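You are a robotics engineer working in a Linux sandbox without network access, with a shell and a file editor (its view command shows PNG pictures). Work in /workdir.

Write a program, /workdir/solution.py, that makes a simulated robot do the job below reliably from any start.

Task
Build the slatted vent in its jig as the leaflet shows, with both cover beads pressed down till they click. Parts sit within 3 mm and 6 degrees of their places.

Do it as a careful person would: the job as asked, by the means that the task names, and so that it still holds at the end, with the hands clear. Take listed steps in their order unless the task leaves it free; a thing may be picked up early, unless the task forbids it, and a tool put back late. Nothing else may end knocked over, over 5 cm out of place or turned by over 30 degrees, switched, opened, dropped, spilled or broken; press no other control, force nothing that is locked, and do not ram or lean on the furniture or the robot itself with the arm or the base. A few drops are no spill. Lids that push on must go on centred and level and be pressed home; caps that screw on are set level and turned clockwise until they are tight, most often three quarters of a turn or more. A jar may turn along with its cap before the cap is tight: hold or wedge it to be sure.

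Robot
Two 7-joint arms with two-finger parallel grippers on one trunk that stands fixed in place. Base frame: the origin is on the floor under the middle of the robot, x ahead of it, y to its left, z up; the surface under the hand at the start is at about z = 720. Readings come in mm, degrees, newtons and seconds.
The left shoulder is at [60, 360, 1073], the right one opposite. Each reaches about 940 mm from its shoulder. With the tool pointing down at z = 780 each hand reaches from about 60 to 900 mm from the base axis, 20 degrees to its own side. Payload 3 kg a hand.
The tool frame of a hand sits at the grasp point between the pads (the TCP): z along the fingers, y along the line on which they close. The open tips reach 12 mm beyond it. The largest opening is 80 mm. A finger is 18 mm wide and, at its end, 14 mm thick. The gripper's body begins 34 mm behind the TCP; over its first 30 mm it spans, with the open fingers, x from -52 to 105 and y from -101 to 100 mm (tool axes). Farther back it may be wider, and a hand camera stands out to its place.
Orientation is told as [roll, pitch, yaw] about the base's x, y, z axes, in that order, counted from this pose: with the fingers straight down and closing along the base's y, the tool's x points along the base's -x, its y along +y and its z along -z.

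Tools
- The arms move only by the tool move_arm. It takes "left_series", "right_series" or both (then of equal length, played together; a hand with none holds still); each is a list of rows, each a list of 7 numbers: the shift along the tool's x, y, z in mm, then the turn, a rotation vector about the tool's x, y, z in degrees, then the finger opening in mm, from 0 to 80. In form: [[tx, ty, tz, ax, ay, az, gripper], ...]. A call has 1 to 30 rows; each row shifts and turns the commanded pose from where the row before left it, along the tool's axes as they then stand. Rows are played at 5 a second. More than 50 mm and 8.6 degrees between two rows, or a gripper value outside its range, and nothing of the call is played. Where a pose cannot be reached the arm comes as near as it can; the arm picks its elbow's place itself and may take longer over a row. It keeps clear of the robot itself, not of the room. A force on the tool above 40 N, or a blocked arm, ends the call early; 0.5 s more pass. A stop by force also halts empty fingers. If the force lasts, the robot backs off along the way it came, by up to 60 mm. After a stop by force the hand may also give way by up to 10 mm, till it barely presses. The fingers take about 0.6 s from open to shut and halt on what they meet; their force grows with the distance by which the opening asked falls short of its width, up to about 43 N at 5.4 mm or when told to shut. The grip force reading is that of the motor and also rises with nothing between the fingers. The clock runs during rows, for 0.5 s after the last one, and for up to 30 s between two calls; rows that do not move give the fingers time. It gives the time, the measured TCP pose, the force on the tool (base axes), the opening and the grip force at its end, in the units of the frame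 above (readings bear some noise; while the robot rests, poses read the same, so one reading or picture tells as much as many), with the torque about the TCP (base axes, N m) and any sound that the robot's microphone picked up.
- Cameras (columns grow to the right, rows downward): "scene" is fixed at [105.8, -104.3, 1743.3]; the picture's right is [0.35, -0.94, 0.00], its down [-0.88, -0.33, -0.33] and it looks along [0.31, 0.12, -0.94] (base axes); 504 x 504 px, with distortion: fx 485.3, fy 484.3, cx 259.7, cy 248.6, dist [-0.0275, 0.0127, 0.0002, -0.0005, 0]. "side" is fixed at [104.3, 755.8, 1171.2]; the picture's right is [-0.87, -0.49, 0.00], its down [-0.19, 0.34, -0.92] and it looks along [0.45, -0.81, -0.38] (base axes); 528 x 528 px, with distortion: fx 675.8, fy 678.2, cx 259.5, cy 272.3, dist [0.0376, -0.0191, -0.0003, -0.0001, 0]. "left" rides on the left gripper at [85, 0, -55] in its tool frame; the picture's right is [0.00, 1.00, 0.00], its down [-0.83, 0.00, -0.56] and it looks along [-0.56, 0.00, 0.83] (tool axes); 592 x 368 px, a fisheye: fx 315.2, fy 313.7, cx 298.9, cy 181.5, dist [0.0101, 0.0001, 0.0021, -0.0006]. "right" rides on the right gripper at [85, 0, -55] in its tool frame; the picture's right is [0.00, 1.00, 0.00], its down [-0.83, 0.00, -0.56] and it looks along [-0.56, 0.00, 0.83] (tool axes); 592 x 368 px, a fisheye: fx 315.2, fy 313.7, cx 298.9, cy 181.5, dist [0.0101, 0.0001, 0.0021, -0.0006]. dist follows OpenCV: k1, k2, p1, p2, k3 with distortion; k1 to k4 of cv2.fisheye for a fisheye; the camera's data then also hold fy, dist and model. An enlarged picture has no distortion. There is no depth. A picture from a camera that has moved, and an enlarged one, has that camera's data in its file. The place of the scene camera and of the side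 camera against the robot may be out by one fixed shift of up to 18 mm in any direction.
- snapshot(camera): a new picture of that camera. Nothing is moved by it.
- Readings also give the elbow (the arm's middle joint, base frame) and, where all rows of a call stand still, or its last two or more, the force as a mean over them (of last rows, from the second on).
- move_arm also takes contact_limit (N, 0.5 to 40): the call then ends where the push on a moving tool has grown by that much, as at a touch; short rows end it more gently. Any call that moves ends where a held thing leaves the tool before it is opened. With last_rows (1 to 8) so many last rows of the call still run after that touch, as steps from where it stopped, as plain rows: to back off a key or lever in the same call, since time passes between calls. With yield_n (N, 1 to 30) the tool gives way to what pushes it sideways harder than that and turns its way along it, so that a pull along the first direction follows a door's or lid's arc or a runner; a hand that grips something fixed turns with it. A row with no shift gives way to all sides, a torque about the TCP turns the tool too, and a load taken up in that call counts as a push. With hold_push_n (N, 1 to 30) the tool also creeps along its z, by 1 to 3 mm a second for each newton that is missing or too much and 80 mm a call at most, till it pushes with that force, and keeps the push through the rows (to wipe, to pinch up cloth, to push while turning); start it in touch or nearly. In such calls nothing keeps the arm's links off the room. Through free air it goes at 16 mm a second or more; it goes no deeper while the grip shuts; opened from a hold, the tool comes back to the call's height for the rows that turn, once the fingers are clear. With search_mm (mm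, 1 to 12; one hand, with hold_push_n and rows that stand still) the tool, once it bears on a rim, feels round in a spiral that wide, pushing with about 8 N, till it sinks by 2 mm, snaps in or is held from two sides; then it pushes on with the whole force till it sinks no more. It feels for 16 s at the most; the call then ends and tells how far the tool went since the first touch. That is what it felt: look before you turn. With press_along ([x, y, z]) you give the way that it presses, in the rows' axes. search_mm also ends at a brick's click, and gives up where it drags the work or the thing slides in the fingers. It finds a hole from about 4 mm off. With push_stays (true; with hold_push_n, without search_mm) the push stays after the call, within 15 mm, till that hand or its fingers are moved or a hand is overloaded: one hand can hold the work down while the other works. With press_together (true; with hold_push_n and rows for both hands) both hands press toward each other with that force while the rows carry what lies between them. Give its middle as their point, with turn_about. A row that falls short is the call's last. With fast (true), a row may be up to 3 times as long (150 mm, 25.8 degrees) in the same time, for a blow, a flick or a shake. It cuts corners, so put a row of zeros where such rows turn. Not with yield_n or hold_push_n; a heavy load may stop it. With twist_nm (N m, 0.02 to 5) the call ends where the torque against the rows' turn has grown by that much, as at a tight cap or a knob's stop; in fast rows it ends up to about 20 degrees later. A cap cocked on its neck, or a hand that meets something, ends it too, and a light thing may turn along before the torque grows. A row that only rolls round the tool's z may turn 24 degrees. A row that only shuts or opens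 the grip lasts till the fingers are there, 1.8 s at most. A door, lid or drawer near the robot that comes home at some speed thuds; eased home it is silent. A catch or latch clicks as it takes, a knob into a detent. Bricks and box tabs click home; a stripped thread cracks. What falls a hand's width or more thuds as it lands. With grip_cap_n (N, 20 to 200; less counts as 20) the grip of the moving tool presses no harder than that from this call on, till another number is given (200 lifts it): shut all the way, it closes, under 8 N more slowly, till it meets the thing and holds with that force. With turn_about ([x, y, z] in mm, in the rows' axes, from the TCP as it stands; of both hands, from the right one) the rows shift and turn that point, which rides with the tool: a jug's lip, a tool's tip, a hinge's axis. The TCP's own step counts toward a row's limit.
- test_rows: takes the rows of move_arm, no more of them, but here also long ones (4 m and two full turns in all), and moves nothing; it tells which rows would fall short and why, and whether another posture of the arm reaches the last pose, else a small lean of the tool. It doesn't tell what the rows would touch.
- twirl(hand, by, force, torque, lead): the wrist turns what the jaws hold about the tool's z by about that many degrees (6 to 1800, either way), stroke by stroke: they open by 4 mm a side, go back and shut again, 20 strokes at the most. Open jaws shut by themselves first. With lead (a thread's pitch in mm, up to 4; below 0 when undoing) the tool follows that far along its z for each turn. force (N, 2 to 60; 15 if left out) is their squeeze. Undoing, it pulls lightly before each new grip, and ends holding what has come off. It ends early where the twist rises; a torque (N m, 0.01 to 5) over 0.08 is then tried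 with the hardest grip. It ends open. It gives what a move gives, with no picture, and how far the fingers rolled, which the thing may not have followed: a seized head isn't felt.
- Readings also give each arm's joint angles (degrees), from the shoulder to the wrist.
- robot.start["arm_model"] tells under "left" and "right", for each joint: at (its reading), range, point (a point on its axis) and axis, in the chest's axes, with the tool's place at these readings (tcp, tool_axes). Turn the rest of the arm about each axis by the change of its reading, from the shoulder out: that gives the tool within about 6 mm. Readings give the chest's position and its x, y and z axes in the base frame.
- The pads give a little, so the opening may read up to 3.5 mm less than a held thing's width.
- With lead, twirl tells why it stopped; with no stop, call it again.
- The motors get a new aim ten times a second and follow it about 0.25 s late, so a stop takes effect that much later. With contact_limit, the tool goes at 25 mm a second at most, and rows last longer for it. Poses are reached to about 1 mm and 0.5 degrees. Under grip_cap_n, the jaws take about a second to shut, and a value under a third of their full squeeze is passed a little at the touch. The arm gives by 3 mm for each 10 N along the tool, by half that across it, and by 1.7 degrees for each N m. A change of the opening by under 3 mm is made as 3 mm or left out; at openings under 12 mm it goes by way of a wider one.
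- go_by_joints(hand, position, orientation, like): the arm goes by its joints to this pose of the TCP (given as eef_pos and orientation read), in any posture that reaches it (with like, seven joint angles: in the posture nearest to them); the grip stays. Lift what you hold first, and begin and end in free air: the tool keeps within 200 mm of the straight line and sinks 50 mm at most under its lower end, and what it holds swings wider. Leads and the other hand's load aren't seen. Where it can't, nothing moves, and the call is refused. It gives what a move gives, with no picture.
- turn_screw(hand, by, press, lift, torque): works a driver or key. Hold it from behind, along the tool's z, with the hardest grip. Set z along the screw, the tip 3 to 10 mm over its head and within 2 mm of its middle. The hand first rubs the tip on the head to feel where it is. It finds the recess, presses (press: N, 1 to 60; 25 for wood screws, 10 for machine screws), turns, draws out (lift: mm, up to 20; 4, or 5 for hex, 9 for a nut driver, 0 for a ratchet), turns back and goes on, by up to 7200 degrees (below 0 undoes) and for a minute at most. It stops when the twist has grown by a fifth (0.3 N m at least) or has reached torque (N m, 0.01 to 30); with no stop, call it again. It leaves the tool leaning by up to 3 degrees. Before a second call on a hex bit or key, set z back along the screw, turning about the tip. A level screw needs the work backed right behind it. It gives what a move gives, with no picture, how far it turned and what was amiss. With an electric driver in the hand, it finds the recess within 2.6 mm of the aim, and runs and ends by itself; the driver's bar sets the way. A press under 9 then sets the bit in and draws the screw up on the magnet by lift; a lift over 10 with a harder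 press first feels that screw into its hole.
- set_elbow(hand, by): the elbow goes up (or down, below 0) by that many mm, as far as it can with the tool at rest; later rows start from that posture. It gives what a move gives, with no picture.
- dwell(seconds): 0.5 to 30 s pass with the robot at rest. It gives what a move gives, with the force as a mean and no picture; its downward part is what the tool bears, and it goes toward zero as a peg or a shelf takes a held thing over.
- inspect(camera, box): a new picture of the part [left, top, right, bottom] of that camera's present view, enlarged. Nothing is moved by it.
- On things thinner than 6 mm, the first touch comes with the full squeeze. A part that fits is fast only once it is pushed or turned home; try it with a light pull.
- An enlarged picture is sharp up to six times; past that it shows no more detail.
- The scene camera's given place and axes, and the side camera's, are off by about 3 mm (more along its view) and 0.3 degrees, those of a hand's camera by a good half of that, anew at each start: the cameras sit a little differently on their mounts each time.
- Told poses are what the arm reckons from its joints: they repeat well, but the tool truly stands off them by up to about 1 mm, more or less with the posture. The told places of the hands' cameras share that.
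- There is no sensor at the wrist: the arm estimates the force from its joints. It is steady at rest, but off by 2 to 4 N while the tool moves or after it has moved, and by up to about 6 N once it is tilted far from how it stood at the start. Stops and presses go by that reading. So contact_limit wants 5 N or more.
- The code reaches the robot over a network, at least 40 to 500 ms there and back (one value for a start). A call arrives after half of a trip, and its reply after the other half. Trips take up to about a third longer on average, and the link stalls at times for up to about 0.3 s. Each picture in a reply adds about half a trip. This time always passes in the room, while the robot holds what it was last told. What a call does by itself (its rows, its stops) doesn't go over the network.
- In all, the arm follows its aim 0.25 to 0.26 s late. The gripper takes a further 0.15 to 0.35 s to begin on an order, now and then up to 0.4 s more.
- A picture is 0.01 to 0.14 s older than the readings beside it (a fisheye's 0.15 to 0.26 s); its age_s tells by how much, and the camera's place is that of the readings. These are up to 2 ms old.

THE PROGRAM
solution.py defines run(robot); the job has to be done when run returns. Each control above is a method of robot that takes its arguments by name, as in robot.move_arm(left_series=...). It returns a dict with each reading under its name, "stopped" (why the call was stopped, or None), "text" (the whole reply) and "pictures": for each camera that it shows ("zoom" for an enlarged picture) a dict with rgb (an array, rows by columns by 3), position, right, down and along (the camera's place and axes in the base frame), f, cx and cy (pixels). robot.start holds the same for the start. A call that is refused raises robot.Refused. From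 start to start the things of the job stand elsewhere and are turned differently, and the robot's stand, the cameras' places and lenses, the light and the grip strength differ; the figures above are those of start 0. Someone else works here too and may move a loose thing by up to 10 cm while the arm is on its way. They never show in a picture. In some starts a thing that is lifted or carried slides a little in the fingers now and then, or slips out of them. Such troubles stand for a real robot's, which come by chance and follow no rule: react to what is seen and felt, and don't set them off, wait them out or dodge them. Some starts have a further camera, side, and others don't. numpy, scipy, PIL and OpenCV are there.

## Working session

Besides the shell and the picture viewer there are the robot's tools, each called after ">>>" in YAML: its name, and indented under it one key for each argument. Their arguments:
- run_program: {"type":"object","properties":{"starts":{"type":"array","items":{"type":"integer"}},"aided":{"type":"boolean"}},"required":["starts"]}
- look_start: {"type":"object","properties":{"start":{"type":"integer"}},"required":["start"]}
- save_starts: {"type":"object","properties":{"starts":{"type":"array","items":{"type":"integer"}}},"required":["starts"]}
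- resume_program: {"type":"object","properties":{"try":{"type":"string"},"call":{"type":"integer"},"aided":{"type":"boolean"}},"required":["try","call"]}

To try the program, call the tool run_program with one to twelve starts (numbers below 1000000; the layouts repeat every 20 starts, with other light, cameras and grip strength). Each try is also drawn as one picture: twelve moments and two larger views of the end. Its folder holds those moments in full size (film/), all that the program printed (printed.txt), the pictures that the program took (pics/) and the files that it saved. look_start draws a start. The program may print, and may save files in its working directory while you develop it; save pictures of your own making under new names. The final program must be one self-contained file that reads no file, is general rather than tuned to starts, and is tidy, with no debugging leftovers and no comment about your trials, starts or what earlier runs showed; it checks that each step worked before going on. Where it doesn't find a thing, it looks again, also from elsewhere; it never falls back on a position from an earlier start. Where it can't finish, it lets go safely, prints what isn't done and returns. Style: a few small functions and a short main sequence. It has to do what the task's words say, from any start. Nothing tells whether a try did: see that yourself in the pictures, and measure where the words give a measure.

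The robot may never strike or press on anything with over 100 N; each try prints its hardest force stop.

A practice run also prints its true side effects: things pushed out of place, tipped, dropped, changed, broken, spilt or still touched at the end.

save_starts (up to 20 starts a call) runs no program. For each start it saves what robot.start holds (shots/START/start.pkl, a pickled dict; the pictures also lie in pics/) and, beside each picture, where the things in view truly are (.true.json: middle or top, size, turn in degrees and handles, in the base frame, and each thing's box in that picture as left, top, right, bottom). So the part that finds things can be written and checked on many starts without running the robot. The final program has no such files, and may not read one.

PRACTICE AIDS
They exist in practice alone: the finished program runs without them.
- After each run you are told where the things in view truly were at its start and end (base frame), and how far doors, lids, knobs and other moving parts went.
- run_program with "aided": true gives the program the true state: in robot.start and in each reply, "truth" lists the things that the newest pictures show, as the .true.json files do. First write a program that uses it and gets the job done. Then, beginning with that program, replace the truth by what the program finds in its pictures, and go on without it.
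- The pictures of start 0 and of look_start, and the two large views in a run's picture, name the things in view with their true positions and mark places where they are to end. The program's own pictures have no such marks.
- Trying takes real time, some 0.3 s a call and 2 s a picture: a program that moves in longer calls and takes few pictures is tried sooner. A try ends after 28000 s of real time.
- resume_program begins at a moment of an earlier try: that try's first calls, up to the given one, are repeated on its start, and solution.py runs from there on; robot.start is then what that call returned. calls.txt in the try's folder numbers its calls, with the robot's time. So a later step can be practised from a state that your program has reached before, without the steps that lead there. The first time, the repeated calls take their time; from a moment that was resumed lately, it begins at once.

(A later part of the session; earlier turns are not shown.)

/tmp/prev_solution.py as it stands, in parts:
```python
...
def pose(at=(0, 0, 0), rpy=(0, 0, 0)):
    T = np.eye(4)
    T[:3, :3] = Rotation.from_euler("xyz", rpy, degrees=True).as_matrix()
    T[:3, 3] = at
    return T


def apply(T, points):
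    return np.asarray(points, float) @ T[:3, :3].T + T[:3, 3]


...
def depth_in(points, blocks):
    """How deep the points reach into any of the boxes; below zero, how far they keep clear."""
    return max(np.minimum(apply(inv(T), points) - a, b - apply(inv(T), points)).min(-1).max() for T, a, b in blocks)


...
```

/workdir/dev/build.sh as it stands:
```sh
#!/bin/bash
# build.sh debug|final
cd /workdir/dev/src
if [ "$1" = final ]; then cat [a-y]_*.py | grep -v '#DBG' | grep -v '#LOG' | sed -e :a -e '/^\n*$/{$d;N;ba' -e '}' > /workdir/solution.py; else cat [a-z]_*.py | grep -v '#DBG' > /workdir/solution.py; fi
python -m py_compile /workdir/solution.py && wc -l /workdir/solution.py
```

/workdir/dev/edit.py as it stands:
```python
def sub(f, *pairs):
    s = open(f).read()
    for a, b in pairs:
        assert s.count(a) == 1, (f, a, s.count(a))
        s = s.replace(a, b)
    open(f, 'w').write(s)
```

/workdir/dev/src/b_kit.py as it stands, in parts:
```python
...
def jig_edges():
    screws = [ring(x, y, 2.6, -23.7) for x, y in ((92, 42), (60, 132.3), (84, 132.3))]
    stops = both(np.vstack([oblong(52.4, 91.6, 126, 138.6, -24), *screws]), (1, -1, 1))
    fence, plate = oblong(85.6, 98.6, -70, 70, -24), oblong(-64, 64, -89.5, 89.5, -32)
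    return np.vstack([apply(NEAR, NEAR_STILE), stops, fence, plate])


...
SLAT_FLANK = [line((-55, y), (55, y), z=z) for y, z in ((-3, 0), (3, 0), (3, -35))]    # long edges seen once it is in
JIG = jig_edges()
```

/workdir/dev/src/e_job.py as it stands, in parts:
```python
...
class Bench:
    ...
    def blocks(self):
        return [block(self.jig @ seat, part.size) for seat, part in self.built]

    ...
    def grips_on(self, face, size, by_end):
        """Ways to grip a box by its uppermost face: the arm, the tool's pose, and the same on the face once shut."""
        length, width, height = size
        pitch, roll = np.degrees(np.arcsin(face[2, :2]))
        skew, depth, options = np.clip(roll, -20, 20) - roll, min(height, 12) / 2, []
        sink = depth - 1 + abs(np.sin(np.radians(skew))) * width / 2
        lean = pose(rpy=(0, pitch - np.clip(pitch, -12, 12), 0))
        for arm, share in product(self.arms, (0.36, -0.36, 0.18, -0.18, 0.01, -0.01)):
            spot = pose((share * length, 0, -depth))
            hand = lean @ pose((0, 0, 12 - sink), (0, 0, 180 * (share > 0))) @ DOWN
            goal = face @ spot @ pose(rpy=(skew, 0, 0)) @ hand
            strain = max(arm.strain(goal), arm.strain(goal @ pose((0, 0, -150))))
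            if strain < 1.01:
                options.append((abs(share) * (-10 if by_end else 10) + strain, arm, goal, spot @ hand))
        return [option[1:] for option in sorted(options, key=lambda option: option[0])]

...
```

View /workdir/runs/032_start411/film.png

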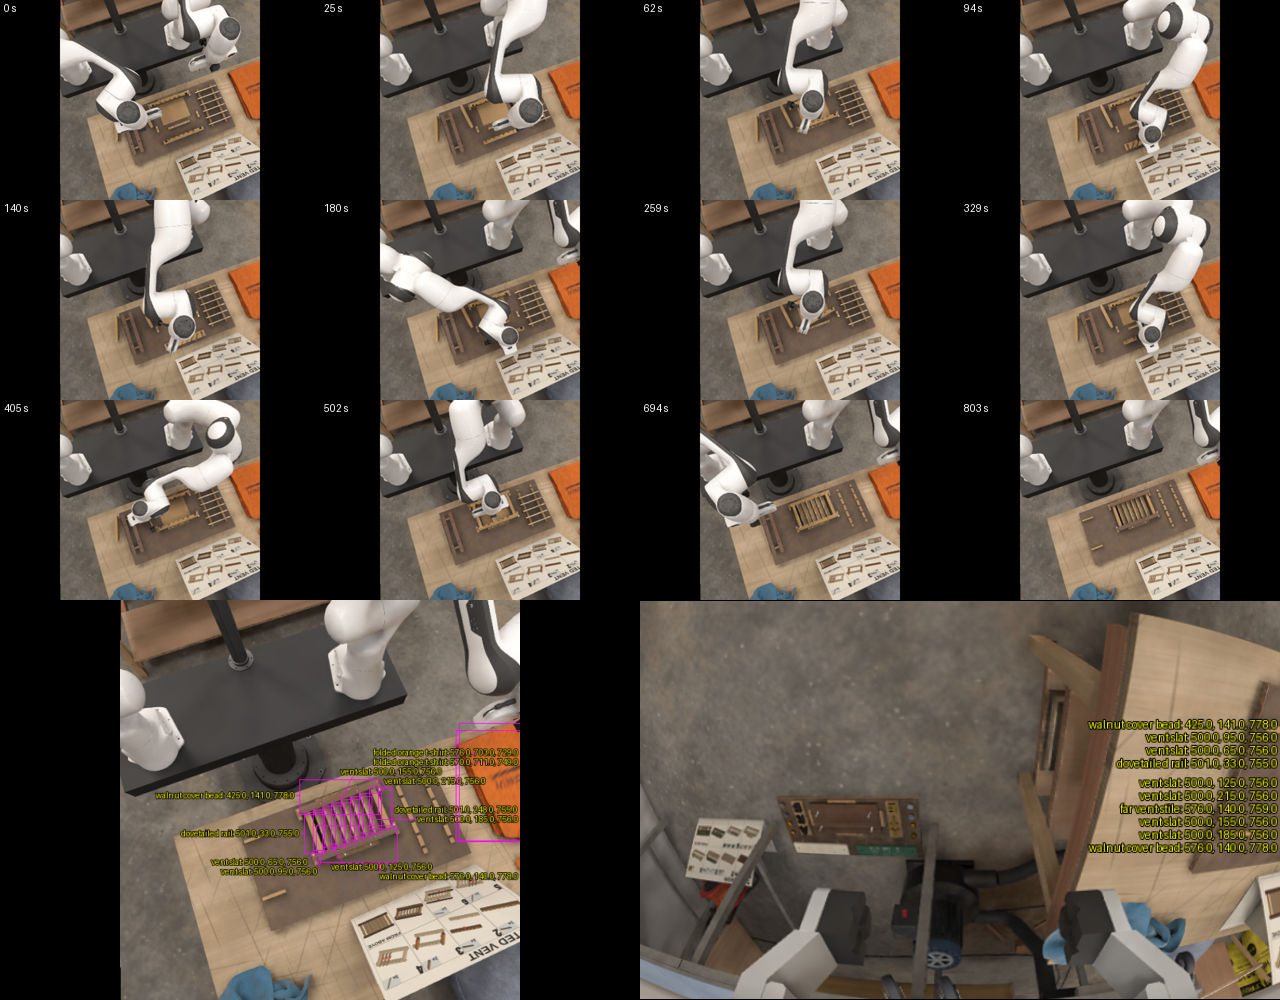

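```bash
cd /workdir/dev; ./build.sh debug
```

```text
1002 /workdir/solution.py
```

>>> run_program:
  starts: [401,411]
  aided: true

```text
start 401: the program ran to its end; ended at 498 s after 321 calls; force stops 0; side effects: none; picture: runs/033_start401/film.png
truly, at the start (base frame, mm): far vent stile middle [610.0, -10.0, 759.0], turned -90.0 degrees; dovetailed rail middle [453.0, -233.0, 755.0], turned -91.0 degrees; dovetailed rail middle [490.0, -411.0, 738.0], turned 89.0 degrees; vent slat middle [395.0, 225.0, 754.0], turned 0.0 degrees; vent slat middle [437.0, 225.0, 754.0], turned 0.0 degrees; vent slat middle [479.0, 225.0, 754.0], turned 0.0 degrees; vent slat middle [521.0, 225.0, 754.0], turned 0.0 degrees; vent slat middle [563.0, 225.0, 754.0], turned 0.0 degrees; vent slat middle [605.0, 225.0, 754.0], turned 0.0 degrees; walnut cover bead middle [490.0, -268.0, 753.0], turned 0.0 degrees; walnut cover bead middle [490.0, -315.0, 753.0], turned 0.0 degrees; vent kit board middle [510.0, -10.0, 734.0], turned -90.0 degrees; near vent stile middle [375.0, -10.0, 759.0], turned -90.0 degrees; vent leaflet middle [827.0, 57.0, 853.0], turned -92.0 degrees
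truly, at the end (base frame, mm): far vent stile middle [526.0, -10.0, 759.0], turned -90.0 degrees; dovetailed rail middle [451.0, -118.0, 755.0], turned -90.0 degrees; dovetailed rail middle [451.0, 98.0, 755.0], turned 90.0 degrees; vent slat middle [449.0, 5.0, 756.0], turned 90.0 degrees; vent slat middle [450.0, 65.0, 756.0], turned 90.0 degrees; vent slat middle [451.0, 35.0, 756.0], turned 90.0 degrees; vent slat middle [449.0, -85.0, 756.0], turned 90.0 degrees; vent slat middle [450.0, -55.0, 756.0], turned 90.0 degrees; vent slat middle [451.0, -25.0, 756.0], turned 90.0 degrees; walnut cover bead middle [375.0, -9.0, 778.0], turned 90.0 degrees; walnut cover bead middle [526.0, -10.0, 778.0], turned 90.0 degrees; folded orange t-shirt middle [520.0, 561.0, 749.0], turned -89.0 degrees; folded orange t-shirt middle [526.0, 553.0, 729.0], turned -91.0 degrees
The vent is built.
calls 321 pics 71 sim 498 real 415

start 411: the program ran to its end; ended at 598 s after 398 calls; force stops 0; side effects: none; picture: runs/033_start411/film.png
truly, at the start (base frame, mm): far vent stile middle [660.0, 140.0, 759.0], turned -90.0 degrees; dovetailed rail middle [478.0, -27.0, 755.0], turned 98.0 degrees; dovetailed rail middle [483.0, -224.0, 738.0], turned -105.0 degrees; vent slat middle [445.0, 375.0, 754.0], turned 0.0 degrees; vent slat middle [487.0, 375.0, 754.0], turned 0.0 degrees; vent slat middle [529.0, 375.0, 754.0], turned 0.0 degrees; vent slat middle [571.0, 375.0, 754.0], turned 0.0 degrees; vent slat middle [613.0, 375.0, 754.0], turned 0.0 degrees; vent slat middle [655.0, 375.0, 754.0], turned 0.0 degrees; walnut cover bead middle [540.0, -118.0, 753.0], turned 0.0 degrees; walnut cover bead middle [540.0, -165.0, 753.0],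 turned 0.0 degrees; near vent stile middle [425.0, 140.0, 759.0], turned -90.0 degrees; vent kit board middle [560.0, 140.0, 734.0], turned -90.0 degrees
truly, at the end (base frame, mm): far vent stile middle [576.0, 139.0, 759.0], turned -90.0 degrees; dovetailed rail middle [500.0, 32.0, 755.0], turned -90.0 degrees; dovetailed rail middle [500.0, 248.0, 755.0], turned -90.0 degrees; vent slat middle [499.0, 64.0, 756.0], turned 90.0 degrees; vent slat middle [500.0, 124.0, 756.0], turned 90.0 degrees; vent slat middle [500.0, 94.0, 756.0], turned 90.0 degrees; vent slat middle [500.0, 184.0, 756.0], turned 90.0 degrees; vent slat middle [499.0, 154.0, 756.0], turned 90.0 degrees; vent slat middle [499.0, 214.0, 756.0], turned 90.0 degrees; walnut cover bead middle [425.0, 140.0, 778.0], turned 90.0 degrees; walnut cover bead middle [576.0, 139.0, 778.0], turned 90.0 degrees; folded orange t-shirt middle [570.0, 711.0, 749.0], turned -89.0 degrees; folded orange t-shirt middle [576.0, 703.0, 729.0], turned -91.0 degrees
left arm stopped: stopped in row 3 (left hand): the held thing left the tool; the commanded pose is now the measured one
left arm stopped: stopped in row 3 (left hand): the held thing left the tool; the commanded pose is now the measured one
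The vent is built.
calls 398 pics 86 sim 598 real 510
```

```bash
cd /workdir/runs; for d in 0{15,16,17,18,26,33}_*; do [ -f $d/log.txt ] && grep -A1 "passed its limit" $d/log.txt | grep guarded | awk -v d=$d '{print d, $3, $5,$6,$7,$8}'; done | head -30; ls 032_start401; diff <(awk '{print $4}' 032_start401/calls.txt) <(awk '{print $4}' 033_start401/calls.txt) | head; grep -E "guarded|call .* stop" 033_start401/log.txt | cut -c1-200 | tail -22
```

```text
026_start147 press [ -0.32 -0.81 -14.29
calls.txt
film
film.png
pics
printed.txt
solution.py
41d40
< move_arm
58a58,59
> move_arm
> move_arm
67a69
> move_arm
85,86d86
< inspect
< move_arm
258.0    guarded insert left [ 0.31 -0.19 -0.22  0.02  0.13  0.24] False
286.9    guarded pick left [-0.01 -0.29  0.54 -0.1  -0.    0.2 ] False
299.0    guarded insert left [-0.04 -0.12 -0.55  0.03 -0.1  -0.39] False
300.3    guarded insert left [-0.16 -0.04  0.12  0.02 -0.17 -0.08] False
326.1    guarded pick left [-0.32  0.21 -0.27 -0.1  -0.    0.08] False
339.1    guarded insert left [-0.01  0.89 -0.69 -0.25  0.07  0.08] False
340.5    guarded insert left [-0.42  0.17 -0.02  0.25 -0.15  0.06] False
363.7    guarded pick left [-0.33  0.36  0.13  0.   -0.2   0.01] False
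376.8    guarded insert left [ 0.11 -0.15 -0.16 -0.32  0.16  0.08] False
377.9    guarded insert left [ 0.6   0.23 -0.01  0.08 -0.15  0.01] False
406.4    guarded pick left [-0.04 -0.05  0.46 -0.3  -0.3  -0.45] False
419.3    guarded insert left [-0.52 -0.33 -1.85  0.24  0.11  0.19] False
430.1    call 284 stop: stopped in row 24 (right hand): the force on the tool changed by as mu heard: snap [525.9, -69.3, 794.7] [-0.6, -1.0, 1.0]
430.1    guarded press left [ -0.16  -0.47 -13.78   0.1   -0.    -0.02] True
438.8    call 287 stop: stopped in row 23 (right hand): the force on the tool changed by as mu heard: None [524.8, 50.7, 794.8] [0.1, -0.1, 0.8]
438.8    guarded press left [ -0.16   0.46 -13.88  -0.    -0.    -0.02] True
459.2    guarded pick left [-0.27  0.44  0.12 -0.2   0.1  -0.07] False
470.6    guarded insert left [-0.28 -0.42 -2.58  0.1  -0.09 -0.18] False
481.7    call 313 stop: stopped in row 22 (right hand): the force on the tool changed by as mu heard: snap [374.6, -69.5, 794.5] [0.0, -1.3, 2.7]
481.7    guarded press left [ -0.17   0.83 -13.58  -0.1   -0.     0.28] True
490.2    call 316 stop: stopped in row 22 (right hand): the force on the tool changed by as mu heard: None [375.7, 50.5, 794.7] [0.1, -0.9, 2.0]
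490.2    guarded press left [ -0.17  -0.44 -13.78  -0.2    0.1   -0.12] True
```

>>> run_program:
  starts: [400,404,408,410,308,412,413,414,415,416,417,418]
  aided: true

```text
start 400: the program ran to its end; ended at 542 s after 382 calls; force stops 0; side effects: none; picture: runs/034_start400/film.png
truly, at the start (base frame, mm): far vent stile middle [622.0, 176.0, 759.0], turned -86.0 degrees; dovetailed rail middle [411.0, -359.0, 738.0], turned -58.0 degrees; dovetailed rail middle [367.0, -167.0, 755.0], turned 82.0 degrees; vent slat middle [345.0, 275.0, 754.0], turned 0.0 degrees; vent slat middle [387.0, 275.0, 754.0], turned 0.0 degrees; vent slat middle [429.0, 275.0, 754.0], turned 0.0 degrees; vent slat middle [471.0, 275.0, 754.0], turned 0.0 degrees; vent slat middle [513.0, 275.0, 754.0], turned 0.0 degrees; vent slat middle [555.0, 275.0, 754.0], turned 0.0 degrees; walnut cover bead middle [440.0, -218.0, 753.0], turned 0.0 degrees; walnut cover bead middle [440.0, -265.0, 753.0], turned 0.0 degrees; vent leaflet middle [788.0, 43.0, 853.0], turned -93.0 degrees; vent kit board middle [460.0, 40.0, 734.0], turned -90.0 degrees; folded orange t-shirt middle [470.0, 611.0, 749.0], turned -89.0 degrees; folded orange t-shirt middle [476.0, 603.0, 729.0], turned -91.0 degrees; near vent stile middle [325.0, 40.0, 759.0], turned -90.0 degrees
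truly, at the end (base frame, mm): far vent stile middle [476.0, 41.0, 759.0], turned -90.0 degrees; dovetailed rail middle [401.0, 149.0, 755.0], turned -90.0 degrees; dovetailed rail middle [401.0, -68.0, 755.0], turned -90.0 degrees; vent slat middle [400.0, 55.0, 756.0], turned -90.0 degrees; vent slat middle [401.0, -5.0, 756.0], turned 90.0 degrees; vent slat middle [401.0, 115.0, 756.0], turned 90.0 degrees; vent slat middle [400.0, 85.0, 756.0], turned 90.0 degrees; vent slat middle [401.0, -35.0, 756.0], turned 90.0 degrees; vent slat middle [401.0, 25.0, 756.0], turned 90.0 degrees; walnut cover bead middle [325.0, 40.0, 778.0], turned 90.0 degrees; walnut cover bead middle [476.0, 41.0, 778.0], turned 90.0 degrees; folded orange t-shirt middle [470.0, 611.0, 749.0], turned -89.0 degrees; folded orange t-shirt middle [476.0, 603.0, 729.0], turned -91.0 degrees; orange t-shirt middle [775.0, 619.0, 763.0], its own corners (two of the hem, then the upper outer ends) [[684.0, 595.0, 723.0], [780.0, 630.0, 722.0], [687.0, 509.0, 729.0], [707.0, 676.0, 721.0]], the middle of its top edge [878.0, 587.0, 722.0], 12% lying open
right arm stopped: stopped in row 9 (right hand): the held thing left the tool; the commanded pose is now the measured one
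The vent is built.
calls 382 pics 78 sim 542 real 531

start 404: the program ran to its end; ended at 509 s after 368 calls; force stops 0; side effects: none; picture: runs/034_start404/film.png
truly, at the start (base frame, mm): far vent stile middle [610.0, 40.0, 759.0], turned -90.0 degrees; dovetailed rail middle [427.0, -150.0, 755.0], turned -90.0 degrees; dovetailed rail middle [593.0, -150.0, 755.0], turned -90.0 degrees; vent slat middle [395.0, 275.0, 754.0], turned 0.0 degrees; vent slat middle [437.0, 275.0, 754.0], turned 0.0 degrees; vent slat middle [479.0, 275.0, 754.0], turned 0.0 degrees; vent slat middle [521.0, 275.0, 754.0], turned 0.0 degrees; vent slat middle [563.0, 275.0, 754.0], turned 0.0 degrees; vent slat middle [605.0, 275.0, 754.0], turned 0.0 degrees; walnut cover bead middle [490.0, -218.0, 753.0], turned 0.0 degrees; walnut cover bead middle [490.0, -265.0, 753.0], turned 0.0 degrees; folded orange t-shirt middle [520.0, 611.0, 749.0], turned -89.0 degrees; near vent stile middle [375.0, 40.0, 759.0], turned -90.0 degrees; vent kit board middle [510.0, 40.0, 734.0], turned -90.0 degrees; folded orange t-shirt middle [526.0, 603.0, 729.0], turned -91.0 degrees; vent leaflet middle [824.0, 45.0, 853.0], turned -94.0 degrees
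truly, at the end (base frame, mm): far vent stile middle [526.0, 40.0, 759.0], turned -90.0 degrees; dovetailed rail middle [451.0, -68.0, 755.0], turned -90.0 degrees; dovetailed rail middle [450.0, 148.0, 755.0], turned -90.0 degrees; vent slat middle [449.0, 85.0, 756.0], turned 90.0 degrees; vent slat middle [450.0, 55.0, 756.0], turned 90.0 degrees; vent slat middle [451.0, 115.0, 756.0], turned 90.0 degrees; vent slat middle [450.0, -35.0, 756.0], turned 90.0 degrees; vent slat middle [450.0, 25.0, 756.0], turned 90.0 degrees; vent slat middle [451.0, -5.0, 756.0], turned 90.0 degrees; walnut cover bead middle [375.0, 40.0, 778.0], turned 90.0 degrees; walnut cover bead middle [526.0, 40.0, 778.0], turned 90.0 degrees; folded orange t-shirt middle [520.0, 611.0, 749.0], turned -89.0 degrees; folded orange t-shirt middle [526.0, 603.0, 729.0], turned -91.0 degrees
left arm stopped: stopped in row 4 (left hand): the held thing left the tool; the commanded pose is now the measured one
The vent is built.
calls 368 pics 78 sim 509 real 486

start 408: the program ran to its end; ended at 498 s after 361 calls; force stops 0; side effects: none; picture: runs/034_start408/film.png
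truly, at the start (base frame, mm): far vent stile middle [710.0, 90.0, 759.0], turned -90.0 degrees; dovetailed rail middle [532.0, -290.0, 738.0], turned 64.0 degrees; dovetailed rail middle [511.0, -94.0, 755.0], turned 107.0 degrees; vent slat middle [495.0, 325.0, 754.0], turned 0.0 degrees; vent slat middle [537.0, 325.0, 754.0], turned 0.0 degrees; vent slat middle [579.0, 325.0, 754.0], turned 0.0 degrees; vent slat middle [621.0, 325.0, 754.0], turned 0.0 degrees; vent slat middle [663.0, 325.0, 754.0], turned 0.0 degrees; vent slat middle [705.0, 325.0, 754.0], turned 0.0 degrees; walnut cover bead middle [590.0, -168.0, 753.0], turned 0.0 degrees; walnut cover bead middle [590.0, -215.0, 753.0], turned 0.0 degrees; near vent stile middle [475.0, 90.0, 759.0], turned -90.0 degrees; vent kit board middle [610.0, 90.0, 734.0], turned -90.0 degrees; folded orange t-shirt middle [620.0, 661.0, 749.0], turned -89.0 degrees; folded orange t-shirt middle [626.0, 653.0, 729.0], turned -91.0 degrees
truly, at the end (base frame, mm): far vent stile middle [626.0, 90.0, 759.0], turned -90.0 degrees; dovetailed rail middle [550.0, 198.0, 755.0], turned 90.0 degrees; dovetailed rail middle [551.0, -18.0, 755.0], turned 90.0 degrees; vent slat middle [550.0, 105.0, 756.0], turned 90.0 degrees; vent slat middle [550.0, 135.0, 756.0], turned 90.0 degrees; vent slat middle [550.0, 165.0, 756.0], turned 90.0 degrees; vent slat middle [550.0, 15.0, 756.0], turned 90.0 degrees; vent slat middle [551.0, 45.0, 756.0], turned 90.0 degrees; vent slat middle [550.0, 75.0, 756.0], turned 90.0 degrees; walnut cover bead middle [475.0, 90.0, 778.0], turned 90.0 degrees; walnut cover bead middle [626.0, 90.0, 778.0], turned 90.0 degrees; folded orange t-shirt middle [620.0, 661.0, 749.0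], turned -89.0 degrees; folded orange t-shirt middle [626.0, 653.0, 729.0], turned -91.0 degrees
left arm stopped: stopped in row 3 (left hand): the held thing left the tool; the commanded pose is now the measured one
The vent is built.
calls 361 pics 78 sim 498 real 492

start 410: the program ran to its end; ended at 538 s after 381 calls; force stops 0; side effects: none; picture: runs/034_start410/film.png
truly, at the start (base frame, mm): far vent stile middle [710.0, 90.0, 759.0], turned -90.0 degrees; dovetailed rail middle [527.0, -100.0, 755.0], turned -90.0 degrees; dovetailed rail middle [663.0, -279.0, 738.0], turned -95.0 degrees; vent slat middle [495.0, 325.0, 754.0], turned 0.0 degrees; vent slat middle [537.0, 325.0, 754.0], turned 0.0 degrees; vent slat middle [579.0, 325.0, 754.0], turned 0.0 degrees; vent slat middle [621.0, 325.0, 754.0], turned 0.0 degrees; vent slat middle [663.0, 325.0, 754.0], turned 0.0 degrees; vent slat middle [705.0, 325.0, 754.0], turned 0.0 degrees; walnut cover bead middle [590.0, -168.0, 753.0], turned 0.0 degrees; walnut cover bead middle [590.0, -215.0, 753.0], turned 0.0 degrees; folded orange t-shirt middle [620.0, 661.0, 749.0], turned -89.0 degrees; folded orange t-shirt middle [626.0, 653.0, 729.0], turned -91.0 degrees; near vent stile middle [475.0, 90.0, 759.0], turned -90.0 degrees; vent kit board middle [610.0, 90.0, 734.0], turned -90.0 degrees
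truly, at the end (base frame, mm): far vent stile middle [626.0, 91.0, 759.0], turned -90.0 degrees; dovetailed rail middle [550.0, -17.0, 755.0], turned -90.0 degrees; dovetailed rail middle [550.0, 199.0, 755.0], turned 90.0 degrees; vent slat middle [550.0, 135.0, 756.0], turned 90.0 degrees; vent slat middle [550.0, 105.0, 756.0], turned 90.0 degrees; vent slat middle [550.0, 75.0, 756.0], turned 90.0 degrees; vent slat middle [549.0, 45.0, 756.0], turned 90.0 degrees; vent slat middle [549.0, 165.0, 756.0], turned 90.0 degrees; vent slat middle [550.0, 15.0, 756.0], turned 90.0 degrees; walnut cover bead middle [475.0, 91.0, 778.0], turned 90.0 degrees; walnut cover bead middle [626.0, 91.0, 778.0], turned 90.0 degrees; folded orange t-shirt middle [620.0, 661.0, 749.0], turned -89.0 degrees; folded orange t-shirt middle [626.0, 653.0, 729.0], turned -91.0 degrees
right arm stopped: stopped in row 4 (right hand): the held thing left the tool; the commanded pose is now the measured one
The vent is built.
calls 381 pics 78 sim 538 real 508

start 308: the program ran to its end; ended at 453 s after 321 calls; force stops 0; side effects: none; picture: runs/034_start308/film.png
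truly, at the start (base frame, mm): far vent stile middle [710.0, 90.0, 759.0], turned -90.0 degrees; dovetailed rail middle [532.0, -290.0, 738.0], turned 64.0 degrees; dovetailed rail middle [511.0, -94.0, 755.0], turned 107.0 degrees; vent slat middle [495.0, 325.0, 754.0], turned 0.0 degrees; vent slat middle [537.0, 325.0, 754.0], turned 0.0 degrees; vent slat middle [579.0, 325.0, 754.0], turned 0.0 degrees; vent slat middle [621.0, 325.0, 754.0], turned 0.0 degrees; vent slat middle [663.0, 325.0, 754.0], turned 0.0 degrees; vent slat middle [705.0, 325.0, 754.0], turned 0.0 degrees; walnut cover bead middle [590.0, -168.0, 753.0], turned 0.0 degrees; walnut cover bead middle [590.0, -215.0, 753.0], turned 0.0 degrees; vent kit board middle [610.0, 90.0, 734.0], turned -90.0 degrees; vent leaflet middle [913.0, 80.0, 853.0], turned -89.0 degrees; near vent stile middle [475.0, 90.0, 759.0], turned -90.0 degrees; folded orange t-shirt middle [620.0, 661.0, 749.0], turned -89.0 degrees; folded orange t-shirt middle [626.0, 653.0, 729.0], turned -91.0 degrees
truly, at the end (base frame, mm): far vent stile middle [626.0, 90.0, 759.0], turned -90.0 degrees; dovetailed rail middle [550.0, 198.0, 755.0], turned 90.0 degrees; dovetailed rail middle [550.0, -18.0, 755.0], turned 90.0 degrees; vent slat middle [550.0, 45.0, 756.0], turned 90.0 degrees; vent slat middle [550.0, 75.0, 756.0], turned 90.0 degrees; vent slat middle [550.0, 15.0, 756.0], turned 90.0 degrees; vent slat middle [550.0, 135.0, 756.0], turned 90.0 degrees; vent slat middle [550.0, 105.0, 756.0], turned 90.0 degrees; vent slat middle [550.0, 165.0, 756.0], turned 90.0 degrees; walnut cover bead middle [475.0, 90.0, 778.0], turned 90.0 degrees; walnut cover bead middle [626.0, 90.0, 778.0], turned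 90.0 degrees; folded orange t-shirt middle [620.0, 661.0, 749.0], turned -89.0 degrees; folded orange t-shirt middle [626.0, 653.0, 729.0], turned -91.0 degrees
The vent is built.
calls 321 pics 70 sim 452 real 450

start 412: the program ran to its end; ended at 601 s after 386 calls; force stops 0; side effects: none; picture: runs/034_start412/film.png
truly, at the start (base frame, mm): far vent stile middle [560.0, -10.0, 759.0], turned -90.0 degrees; dovetailed rail middle [377.0, -200.0, 755.0], turned -90.0 degrees; dovetailed rail middle [561.0, -199.0, 755.0], turned 81.0 degrees; vent slat middle [345.0, 225.0, 754.0], turned 0.0 degrees; vent slat middle [387.0, 225.0, 754.0], turned 0.0 degrees; vent slat middle [429.0, 225.0, 754.0], turned 0.0 degrees; vent slat middle [471.0, 225.0, 754.0], turned 0.0 degrees; vent slat middle [513.0, 225.0, 754.0], turned 0.0 degrees; vent slat middle [555.0, 225.0, 754.0], turned 0.0 degrees; walnut cover bead middle [440.0, -268.0, 753.0], turned 0.0 degrees; walnut cover bead middle [440.0, -315.0, 753.0], turned 0.0 degrees; vent kit board middle [460.0, -10.0, 734.0], turned -90.0 degrees; vent leaflet middle [775.0, 73.0, 853.0], turned -91.0 degrees; buffing cloth middle [798.0, -414.0, 739.0], its own corners [[778.0, -262.0, 729.0], [787.0, -424.0, 721.0], [845.0, -523.0, 721.0], [724.0, -386.0, 721.0]], 27% lying open; near vent stile middle [325.0, -10.0, 759.0], turned -90.0 degrees; folded orange t-shirt middle [470.0, 561.0, 749.0], turned -89.0 degrees
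truly, at the end (base frame, mm): far vent stile middle [476.0, -10.0, 759.0], turned -90.0 degrees; dovetailed rail middle [400.0, -118.0, 755.0], turned 90.0 degrees; dovetailed rail middle [400.0, 98.0, 755.0], turned 90.0 degrees; vent slat middle [400.0, 34.0, 756.0], turned -90.0 degrees; vent slat middle [399.0, 64.0, 756.0], turned 90.0 degrees; vent slat middle [399.0, 4.0, 756.0], turned 90.0 degrees; vent slat middle [400.0, -56.0, 756.0], turned 90.0 degrees; vent slat middle [400.0, -86.0, 756.0], turned 90.0 degrees; vent slat middle [400.0, -26.0, 756.0], turned 90.0 degrees; walnut cover bead middle [324.0, -10.0, 778.0], turned 90.0 degrees; walnut cover bead middle [476.0, -10.0, 778.0], turned 90.0 degrees; folded orange t-shirt middle [470.0, 561.0, 749.0], turned -89.0 degrees; folded orange t-shirt middle [476.0, 553.0, 729.0], turned -91.0 degrees; orange t-shirt middle [775.0, 569.0, 763.0], its own corners (two of the hem, then the upper outer ends) [[684.0, 545.0, 723.0], [780.0, 580.0, 722.0], [687.0, 459.0, 729.0], [707.0, 626.0, 721.0]], the middle of its top edge [878.0, 537.0, 722.0], 12% lying open
right arm stopped: stopped in row 7 (right hand): the held thing left the tool; the commanded pose is now the measured one
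The vent is built.
calls 386 pics 78 sim 601 real 552

start 413: the program ran to its end; ended at 460 s after 326 calls; force stops 0; side effects: none; picture: runs/034_start413/film.png
truly, at the start (base frame, mm): far vent stile middle [710.0, -10.0, 759.0], turned -90.0 degrees; dovetailed rail middle [527.0, -200.0, 755.0], turned -90.0 degrees; dovetailed rail middle [693.0, -200.0, 755.0], turned -90.0 degrees; vent slat middle [495.0, 225.0, 754.0], turned 0.0 degrees; vent slat middle [537.0, 225.0, 754.0], turned 0.0 degrees; vent slat middle [579.0, 225.0, 754.0], turned 0.0 degrees; vent slat middle [621.0, 225.0, 754.0], turned 0.0 degrees; vent slat middle [663.0, 225.0, 754.0], turned 0.0 degrees; vent slat middle [705.0, 225.0, 754.0], turned 0.0 degrees; walnut cover bead middle [590.0, -268.0, 753.0], turned 0.0 degrees; walnut cover bead middle [590.0, -315.0, 753.0], turned 0.0 degrees; near vent stile middle [475.0, -10.0, 759.0], turned -90.0 degrees; vent kit board middle [610.0, -10.0, 734.0], turned -90.0 degrees
truly, at the end (base frame, mm): far vent stile middle [626.0, -10.0, 759.0], turned -90.0 degrees; dovetailed rail middle [551.0, -118.0, 755.0], turned -90.0 degrees; dovetailed rail middle [550.0, 98.0, 755.0], turned -90.0 degrees; vent slat middle [550.0, -85.0, 756.0], turned 90.0 degrees; vent slat middle [549.0, 35.0, 756.0], turned 90.0 degrees; vent slat middle [549.0, 5.0, 756.0], turned 90.0 degrees; vent slat middle [550.0, 65.0, 756.0], turned 90.0 degrees; vent slat middle [549.0, -55.0, 756.0], turned 90.0 degrees; vent slat middle [549.0, -25.0, 756.0], turned 90.0 degrees; walnut cover bead middle [475.0, -10.0, 778.0], turned 90.0 degrees; walnut cover bead middle [626.0, -10.0, 778.0], turned 90.0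 degrees; folded orange t-shirt middle [620.0, 561.0, 749.0], turned -89.0 degrees; folded orange t-shirt middle [626.0, 553.0, 729.0], turned -91.0 degrees
The vent is built.
calls 326 pics 70 sim 460 real 440

start 414: the program ran to its end; ended at 567 s after 329 calls; force stops 0; side effects: none; picture: runs/034_start414/film.png
truly, at the start (base frame, mm): far vent stile middle [560.0, 90.0, 759.0], turned -90.0 degrees; dovetailed rail middle [347.0, -73.0, 755.0], turned 96.0 degrees; dovetailed rail middle [543.0, -100.0, 755.0], turned -90.0 degrees; vent slat middle [345.0, 325.0, 754.0], turned 0.0 degrees; vent slat middle [387.0, 325.0, 754.0], turned 0.0 degrees; vent slat middle [429.0, 325.0, 754.0], turned 0.0 degrees; vent slat middle [471.0, 325.0, 754.0], turned 0.0 degrees; vent slat middle [513.0, 325.0, 754.0], turned 0.0 degrees; vent slat middle [555.0, 325.0, 754.0], turned 0.0 degrees; walnut cover bead middle [440.0, -168.0, 753.0], turned 0.0 degrees; walnut cover bead middle [440.0, -215.0, 753.0], turned 0.0 degrees; vent kit board middle [460.0, 90.0, 734.0], turned -90.0 degrees; vent leaflet middle [774.0, 88.0, 853.0], turned -89.0 degrees; near vent stile middle [325.0, 90.0, 759.0], turned -90.0 degrees; folded orange t-shirt middle [470.0, 661.0, 749.0], turned -89.0 degrees; folded orange t-shirt middle [476.0, 653.0, 729.0], turned -91.0 degrees
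truly, at the end (base frame, mm): far vent stile middle [476.0, 90.0, 759.0], turned -90.0 degrees; dovetailed rail middle [401.0, -18.0, 755.0], turned -90.0 degrees; dovetailed rail middle [400.0, 198.0, 755.0], turned -90.0 degrees; vent slat middle [399.0, 75.0, 756.0], turned -90.0 degrees; vent slat middle [400.0, 45.0, 756.0], turned 90.0 degrees; vent slat middle [399.0, 105.0, 756.0], turned 90.0 degrees; vent slat middle [399.0, 135.0, 756.0], turned 90.0 degrees; vent slat middle [400.0, 165.0, 756.0], turned 90.0 degrees; vent slat middle [400.0, 15.0, 756.0], turned 90.0 degrees; walnut cover bead middle [476.0, 90.0, 778.0], turned 90.0 degrees; walnut cover bead middle [325.0, 90.0, 778.0], turned 90.0 degrees; folded orange t-shirt middle [470.0, 661.0, 749.0], turned -89.0 degrees; folded orange t-shirt middle [476.0, 653.0, 729.0], turned -91.0 degrees; orange t-shirt middle [775.0, 669.0, 763.0], its own corners (two of the hem, then the upper outer ends) [[684.0, 645.0, 723.0], [780.0, 680.0, 722.0], [687.0, 559.0, 729.0], [707.0, 726.0, 721.0]], the middle of its top edge [878.0, 637.0, 722.0], 12% lying open
The vent is built.
calls 329 pics 70 sim 567 real 516

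start 415: the program ran to its end; ended at 608 s after 376 calls; force stops 0; side effects: none; picture: runs/034_start415/film.png
truly, at the start (base frame, mm): far vent stile middle [760.0, 40.0, 759.0], turned -90.0 degrees; dovetailed rail middle [648.0, -304.0, 738.0], turned 90.0 degrees; dovetailed rail middle [743.0, -150.0, 755.0], turned -90.0 degrees; vent slat middle [545.0, 275.0, 754.0], turned 0.0 degrees; vent slat middle [587.0, 275.0, 754.0], turned 0.0 degrees; vent slat middle [629.0, 275.0, 754.0], turned 0.0 degrees; vent slat middle [671.0, 275.0, 754.0], turned 0.0 degrees; vent slat middle [713.0, 275.0, 754.0], turned 0.0 degrees; vent slat middle [755.0, 275.0, 754.0], turned 0.0 degrees; walnut cover bead middle [640.0, -218.0, 753.0], turned 0.0 degrees; walnut cover bead middle [640.0, -265.0, 753.0], turned 0.0 degrees; near vent stile middle [525.0, 40.0, 759.0], turned -90.0 degrees; vent kit board middle [660.0, 40.0, 734.0], turned -90.0 degrees
truly, at the end (base frame, mm): far vent stile middle [676.0, 40.0, 759.0], turned -90.0 degrees; dovetailed rail middle [600.0, -68.0, 755.0], turned 90.0 degrees; dovetailed rail middle [600.0, 148.0, 755.0], turned -90.0 degrees; vent slat middle [599.0, 55.0, 756.0], turned 90.0 degrees; vent slat middle [599.0, 85.0, 756.0], turned 90.0 degrees; vent slat middle [600.0, -35.0, 756.0], turned 90.0 degrees; vent slat middle [600.0, 115.0, 756.0], turned 90.0 degrees; vent slat middle [599.0, -5.0, 756.0], turned 90.0 degrees; vent slat middle [600.0, 25.0, 756.0], turned 90.0 degrees; walnut cover bead middle [525.0, 41.0, 778.0], turned 90.0 degrees; walnut cover bead middle [676.0, 40.0, 778.0], turned 90.0 degrees; folded orange t-shirt middle [670.0, 611.0, 749.0], turned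 -89.0 degrees; folded orange t-shirt middle [676.0, 603.0, 729.0], turned -91.0 degrees
the rail is not in the fingers
The vent is built.
calls 376 pics 78 sim 608 real 550

start 416: the program ran to its end; ended at 568 s after 378 calls; force stops 0; side effects: none; picture: runs/034_start416/film.png
truly, at the start (base frame, mm): far vent stile middle [610.0, -10.0, 759.0], turned -90.0 degrees; dovetailed rail middle [427.0, -200.0, 755.0], turned -90.0 degrees; dovetailed rail middle [593.0, -200.0, 755.0], turned -90.0 degrees; vent slat middle [395.0, 225.0, 754.0], turned 0.0 degrees; vent slat middle [437.0, 225.0, 754.0], turned 0.0 degrees; vent slat middle [479.0, 225.0, 754.0], turned 0.0 degrees; vent slat middle [521.0, 225.0, 754.0], turned 0.0 degrees; vent slat middle [563.0, 225.0, 754.0], turned 0.0 degrees; vent slat middle [605.0, 225.0, 754.0], turned 0.0 degrees; walnut cover bead middle [490.0, -268.0, 753.0], turned 0.0 degrees; walnut cover bead middle [490.0, -315.0, 753.0], turned 0.0 degrees; vent leaflet middle [821.0, -25.0, 853.0], turned -85.0 degrees; vent kit board middle [510.0, -10.0, 734.0], turned -90.0 degrees; near vent stile middle [375.0, -10.0, 759.0], turned -90.0 degrees; folded orange t-shirt middle [520.0, 561.0, 749.0], turned -89.0 degrees; folded orange t-shirt middle [526.0, 553.0, 729.0], turned -91.0 degrees
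truly, at the end (base frame, mm): far vent stile middle [526.0, -10.0, 759.0], turned -90.0 degrees; dovetailed rail middle [450.0, -118.0, 755.0], turned -90.0 degrees; dovetailed rail middle [451.0, 98.0, 755.0], turned -90.0 degrees; vent slat middle [450.0, -25.0, 756.0], turned 90.0 degrees; vent slat middle [450.0, -85.0, 756.0], turned 90.0 degrees; vent slat middle [450.0, 65.0, 756.0], turned 90.0 degrees; vent slat middle [451.0, 35.0, 756.0], turned 90.0 degrees; vent slat middle [449.0, -55.0, 756.0], turned 90.0 degrees; vent slat middle [450.0, 5.0, 756.0], turned 90.0 degrees; walnut cover bead middle [375.0, -10.0, 778.0], turned 90.0 degrees; walnut cover bead middle [526.0, -10.0, 778.0], turned 90.0 degrees; folded orange t-shirt middle [520.0, 561.0, 749.0], turned -89.0 degrees; folded orange t-shirt middle [526.0, 553.0, 729.0], turned -91.0 degrees
right arm stopped: stopped in row 6 (right hand): the held thing left the tool; the commanded pose is now the measured one
The vent is built.
calls 378 pics 78 sim 568 real 531

start 417: the program ran to its end; ended at 580 s after 324 calls; force stops 0; side effects: none; picture: runs/034_start417/film.png
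truly, at the start (base frame, mm): far vent stile middle [560.0, -10.0, 759.0], turned -90.0 degrees; dovetailed rail middle [377.0, -200.0, 755.0], turned -90.0 degrees; dovetailed rail middle [543.0, -200.0, 755.0], turned -90.0 degrees; vent slat middle [345.0, 225.0, 754.0], turned 0.0 degrees; vent slat middle [387.0, 225.0, 754.0], turned 0.0 degrees; vent slat middle [429.0, 225.0, 754.0], turned 0.0 degrees; vent slat middle [471.0, 225.0, 754.0], turned 0.0 degrees; vent slat middle [513.0, 225.0, 754.0], turned 0.0 degrees; vent slat middle [555.0, 225.0, 754.0], turned 0.0 degrees; walnut cover bead middle [440.0, -268.0, 753.0], turned 0.0 degrees; walnut cover bead middle [440.0, -315.0, 753.0], turned 0.0 degrees; vent leaflet middle [779.0, 101.0, 853.0], turned -85.0 degrees; vent kit board middle [460.0, -10.0, 734.0], turned -90.0 degrees; near vent stile middle [325.0, -10.0, 759.0], turned -90.0 degrees
truly, at the end (base frame, mm): far vent stile middle [476.0, -10.0, 759.0], turned -90.0 degrees; dovetailed rail middle [400.0, -118.0, 755.0], turned 90.0 degrees; dovetailed rail middle [400.0, 98.0, 755.0], turned -90.0 degrees; vent slat middle [400.0, -85.0, 756.0], turned -90.0 degrees; vent slat middle [399.0, 35.0, 756.0], turned 90.0 degrees; vent slat middle [399.0, 5.0, 756.0], turned 90.0 degrees; vent slat middle [400.0, 65.0, 756.0], turned 90.0 degrees; vent slat middle [401.0, -55.0, 756.0], turned 90.0 degrees; vent slat middle [399.0, -25.0, 756.0], turned 90.0 degrees; walnut cover bead middle [325.0, -9.0, 778.0], turned 90.0 degrees; walnut cover bead middle [476.0, -10.0, 778.0], turned 90.0 degrees; folded orange t-shirt middle [470.0, 561.0, 749.0], turned -89.0 degrees; folded orange t-shirt middle [476.0, 553.0, 729.0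], turned -91.0 degrees; orange t-shirt middle [775.0, 569.0, 763.0], its own corners (two of the hem, then the upper outer ends) [[684.0, 545.0, 723.0], [780.0, 580.0, 722.0], [687.0, 459.0, 729.0], [707.0, 626.0, 721.0]], the middle of its top edge [878.0, 537.0, 722.0], 12% lying open
The vent is built.
calls 324 pics 70 sim 580 real 526

start 418: the program ran to its end; ended at 460 s after 334 calls; force stops 0; side effects: none; picture: runs/034_start418/film.png
truly, at the start (base frame, mm): far vent stile middle [610.0, 140.0, 759.0], turned -90.0 degrees; dovetailed rail middle [427.0, -50.0, 755.0], turned -90.0 degrees; dovetailed rail middle [593.0, -50.0, 755.0], turned -90.0 degrees; vent slat middle [395.0, 375.0, 754.0], turned 0.0 degrees; vent slat middle [437.0, 375.0, 754.0], turned 0.0 degrees; vent slat middle [479.0, 375.0, 754.0], turned 0.0 degrees; vent slat middle [521.0, 375.0, 754.0], turned 0.0 degrees; vent slat middle [563.0, 375.0, 754.0], turned 0.0 degrees; vent slat middle [605.0, 375.0, 754.0], turned 0.0 degrees; walnut cover bead middle [490.0, -118.0, 753.0], turned 0.0 degrees; walnut cover bead middle [490.0, -165.0, 753.0], turned 0.0 degrees; near vent stile middle [375.0, 140.0, 759.0], turned -90.0 degrees; vent kit board middle [510.0, 140.0, 734.0], turned -90.0 degrees; folded orange t-shirt middle [520.0, 711.0, 749.0], turned -89.0 degrees; folded orange t-shirt middle [526.0, 703.0, 729.0], turned -91.0 degrees
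truly, at the end (base frame, mm): far vent stile middle [526.0, 140.0, 759.0], turned -90.0 degrees; dovetailed rail middle [451.0, 32.0, 755.0], turned 90.0 degrees; dovetailed rail middle [451.0, 248.0, 755.0], turned -90.0 degrees; vent slat middle [449.0, 185.0, 756.0], turned 90.0 degrees; vent slat middle [450.0, 155.0, 756.0], turned 90.0 degrees; vent slat middle [450.0, 215.0, 756.0], turned 90.0 degrees; vent slat middle [451.0, 65.0, 756.0], turned 90.0 degrees; vent slat middle [450.0, 95.0, 756.0], turned 90.0 degrees; vent slat middle [450.0, 125.0, 756.0], turned 90.0 degrees; walnut cover bead middle [375.0, 140.0, 778.0], turned 90.0 degrees; walnut cover bead middle [526.0, 140.0, 778.0], turned 90.0 degrees; folded orange t-shirt middle [520.0, 711.0, 749.0], turned -89.0 degrees; folded orange t-shirt middle [526.0, 703.0, 729.0], turned -91.0 degrees
The vent is built.
calls 334 pics 70 sim 460 real 466
```

```bash
cd /workdir/runs; for d in 033_* 034_*; do grep -E "left the tool|STRAY" $d/log.txt | grep -v PRINT | sed -e 's/stopped in row//; s/the held thing left the tool.*heard:/slip/; s/  */ /g' | cut -c1-190 | sed "s/^/${d:9} /"; done
```

```text
411  38.1 call 28 stop: 3 (left hand): slip None [620.2, 139.2, 826.8] [1.4, -2.6, 1.4]
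411  61.5 STRAY stile views 10 spot [620. 139. 827.] -> None TRUTH []
411 294.3 call 200 stop: 3 (left hand): slip None [445.4, 374.8, 819.2] [-0.7, -2.0, 0.0]
411 318.3 STRAY slat views 49 spot [445. 375. 819.] -> None TRUTH []
400 418.1 call 310 stop: 9 (right hand): slip None [390.4, -55.0, 812.4] [-0.6, -0.1, 1.0]
400 448.3 STRAY bead views 71 spot [390. -55. 812.] -> [402. -99. 777. 10. -13. 43.] | bead est-true [0.9 0.6 1.8] tilt 16 TRUTH [([401.0, -98.0, 771.0], 43.0, 16)]
404 312.5 call 237 stop: 4 (left hand): slip None [440.0, 218.0, 835.8] [0.7, 1.0, 0.3]
404 334.6 STRAY slat views 59 spot [440. 218. 836.] -> [438. 259. 785. -1. 1. 97.] | slat est-true [ 0.4 -0.1 1.3] tilt 0 TRUTH []
408  35.0 call 26 stop: 3 (left hand): slip None [709.5, 89.4, 810.6] [2.7, -0.3, -0.5]
408  57.3 STRAY stile views 10 spot [710. 89. 811.] -> None TRUTH []
410 104.8 call 80 stop: 4 (right hand): slip None [662.3, -279.6, 801.1] [-0.4, 0.1, 1.3]
410 136.8 STRAY rail views 23 spot [ 662. -280. 801.] -> [ 661. -316. 729. 90. 0. -2.] | rail est-true [-0.3 -0. -0. ] tilt 90 TRUTH [([662.0, -298.0, 729.0], 88.0, 90)]
412 145.1 call 91 stop: 7 (right hand): slip None [478.6, -48.5, 832.2] [0.0, -1.0, 0.4]
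412 168.5 STRAY rail views 23 spot [479. -48. 832.] -> [517. -99. 798. -0. 25. -2.] | rail est-true [-2. -0.7 1.8] tilt 25 TRUTH [([512.0, -98.0, 780.0], 88.0, 25)]
415 157.0 STRAY rail views 23 spot [ 743. -150. 773.] -> None TRUTH []
416 125.5 call 87 stop: 6 (right hand): slip None [528.7, -64.1, 833.6] [0.1, -0.6, 0.5]
416 147.7 STRAY rail views 23 spot [529. -64. 834.] -> [ 572. -120. 796. 7. 23. 16.] | rail est-true [ 0.7 -1.2 0.9] tilt 24 TRUTH [([564.0, -119.0, 779.0], -77.0, 24)]
```

```bash
cd /workdir/dev; rm -rf src_v6; cp -r src src_v6; cd src; PYTHONPATH=.. python - <<'EOF'
from edit import sub
sub('e_job.py',
 ("""        skew, depth, options = np.clip(roll, -20, 20) - roll, min(height, 12) / 2, []
        sink = depth - 1 + abs(np.sin(np.radians(skew))) * width / 2
        lean = pose(rpy=(0, pitch - np.clip(pitch, -12, 12), 0))
        for arm, share in product(self.arms, (0.36, -0.36, 0.18, -0.18, 0.01, -0.01)):
            spot = pose((share * length, 0, -depth))
""", """        lean, depth, options = pose(rpy=(0, pitch - np.clip(pitch, -12, 12), 0)), min(height, 12) / 2, []
        for arm, share, most in product(self.arms, (0.36, -0.36, 0.18, -0.18, 0.01, -0.01), (20, 12, 4)):
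            spot, skew = pose((share * length, 0, -depth)), np.clip(roll, -most, most) - roll
            sink = depth - 1 + abs(np.sin(np.radians(skew))) * width / 2
"""),
 ("""            if strain < 1.01:
                options.append((abs(share) * (-10 if by_end else 10) + strain, arm, goal, spot @ hand))
""", """            if strain < 1.01 and depth_in(apply(goal, PALM), self.blocks()) < 0:
                cost = abs(share) * (-10 if by_end else 10) + strain + abs(skew) / 20
                options.append((cost, arm, goal, spot @ hand))
"""))
sub('b_kit.py',
 ("JIG = jig_edges()\n", "JIG = jig_edges()\nPALM = list(product((-20, 0, 20), range(-100, 101, 10), (-34, -44)))    # the gripper's body, in the tool's frame\n"))
EOF
cd ..; sed -e "s/for i in {_rng.choice(\[0, 1, 2\]), \*_rng.sample(range(11), COUNT)}: _plan\[i\] = .*/for i in [*_rng.sample(range(3, 9), COUNT), _rng.choice([9, 10])]: _plan[i] = 'carry'/" z_drop2.py > z_drop3.py; tail -3 z_drop3.py; sed 's/z_drop2/z_drop3/' drop.sh > drop3.sh; chmod +x drop3.sh; cat resume.sh; grep -n "call 5[012][0-9]\|LOOK v08[2-5]" ../runs/031_start246/log.txt | cut -c1-150
```

```text
    _rng.seed(int(robot.start['left_eef_pos'][0] * 10) + SEED)
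    for i in [*_rng.sample(range(3, 9), COUNT), _rng.choice([9, 10])]: _plan[i] = 'carry'
    log('PLAN', _plan); _run0(robot)
#!/bin/bash
# resume.sh N M : steps[:N] are built, rescue step N, go on to M
/workdir/dev/build.sh debug
cat >> /workdir/solution.py <<F

def _run(robot):
    for h in ("left", "right"): robot.start["pictures"][h] = robot.snapshot(camera=h)["pictures"][h]
    bench = Bench(robot); low = min(bench.arms, key=lambda arm: arm.tool[2, 3]); spot = low.tool[:3, 3].copy()
    low.let_go(); bench.jig = pose((480, 50, 773)); bench.survey((480, 50), 300); b = [t for t in _S["truth"] if "board" in t["name"]][0]["centre"]; bench.jig = pose((b[0] - 60, b[1], 773)); steps = list(leaflet())
    for step in steps[:$1]: bench.built.append((step.seat, step.part))
    for _ in range(4):
        try: bench.stand_up(steps[$1].part, spot); break
        except Trouble as t: print(t); spot = min((a.tool[:3, 3] for a in bench.arms), key=lambda p: p[2]); bench.put_down()
    try:
        for step in steps[$1:$2]: bench.do(step)
    except Trouble as t: print(t)
F
295:801.2 LOOK v082 call 504 survey r w 80.1 [391.4  -8.8 919.   -0.4  13.7   0. ] [ 36   7   8 132  11  51  37]
297:809.8 LOOK v083 call 510 survey l w 80.1 [450.9 115.3 973.9  -0.4  -0.1  -0.2] [ 10  -7  22 142   4  44  29]
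298:814.1 LOOK v084 call 514 survey l w 80.1 [472.1 161.1 972.8   0.1  -0.2 -50.1] [ 23  -7   3 143   0  44 -25]
299:819.8 LOOK v085 call 518 survey l w 80.1 [472.3  70.  973.5   0.   -0.   49.9] [ 23   0  12 134   0  46  85]
303:836.3    call 523 stop: stopped in row 11 (left hand): the force on the tool changed by as muc heard: None [439.4, 154.5, 772.7] [1.5, 0.4, 2.2]
305:848.0    call 529 stop: stopped in row 11 (left hand): the force on the tool changed by as muc heard: None [541.5, 140.9, 772.9] [0.7, 0.2, 1.3]
```

```bash
cd /workdir/dev; ./resume.sh 7 8
```

```text
1003 /workdir/solution.py
```

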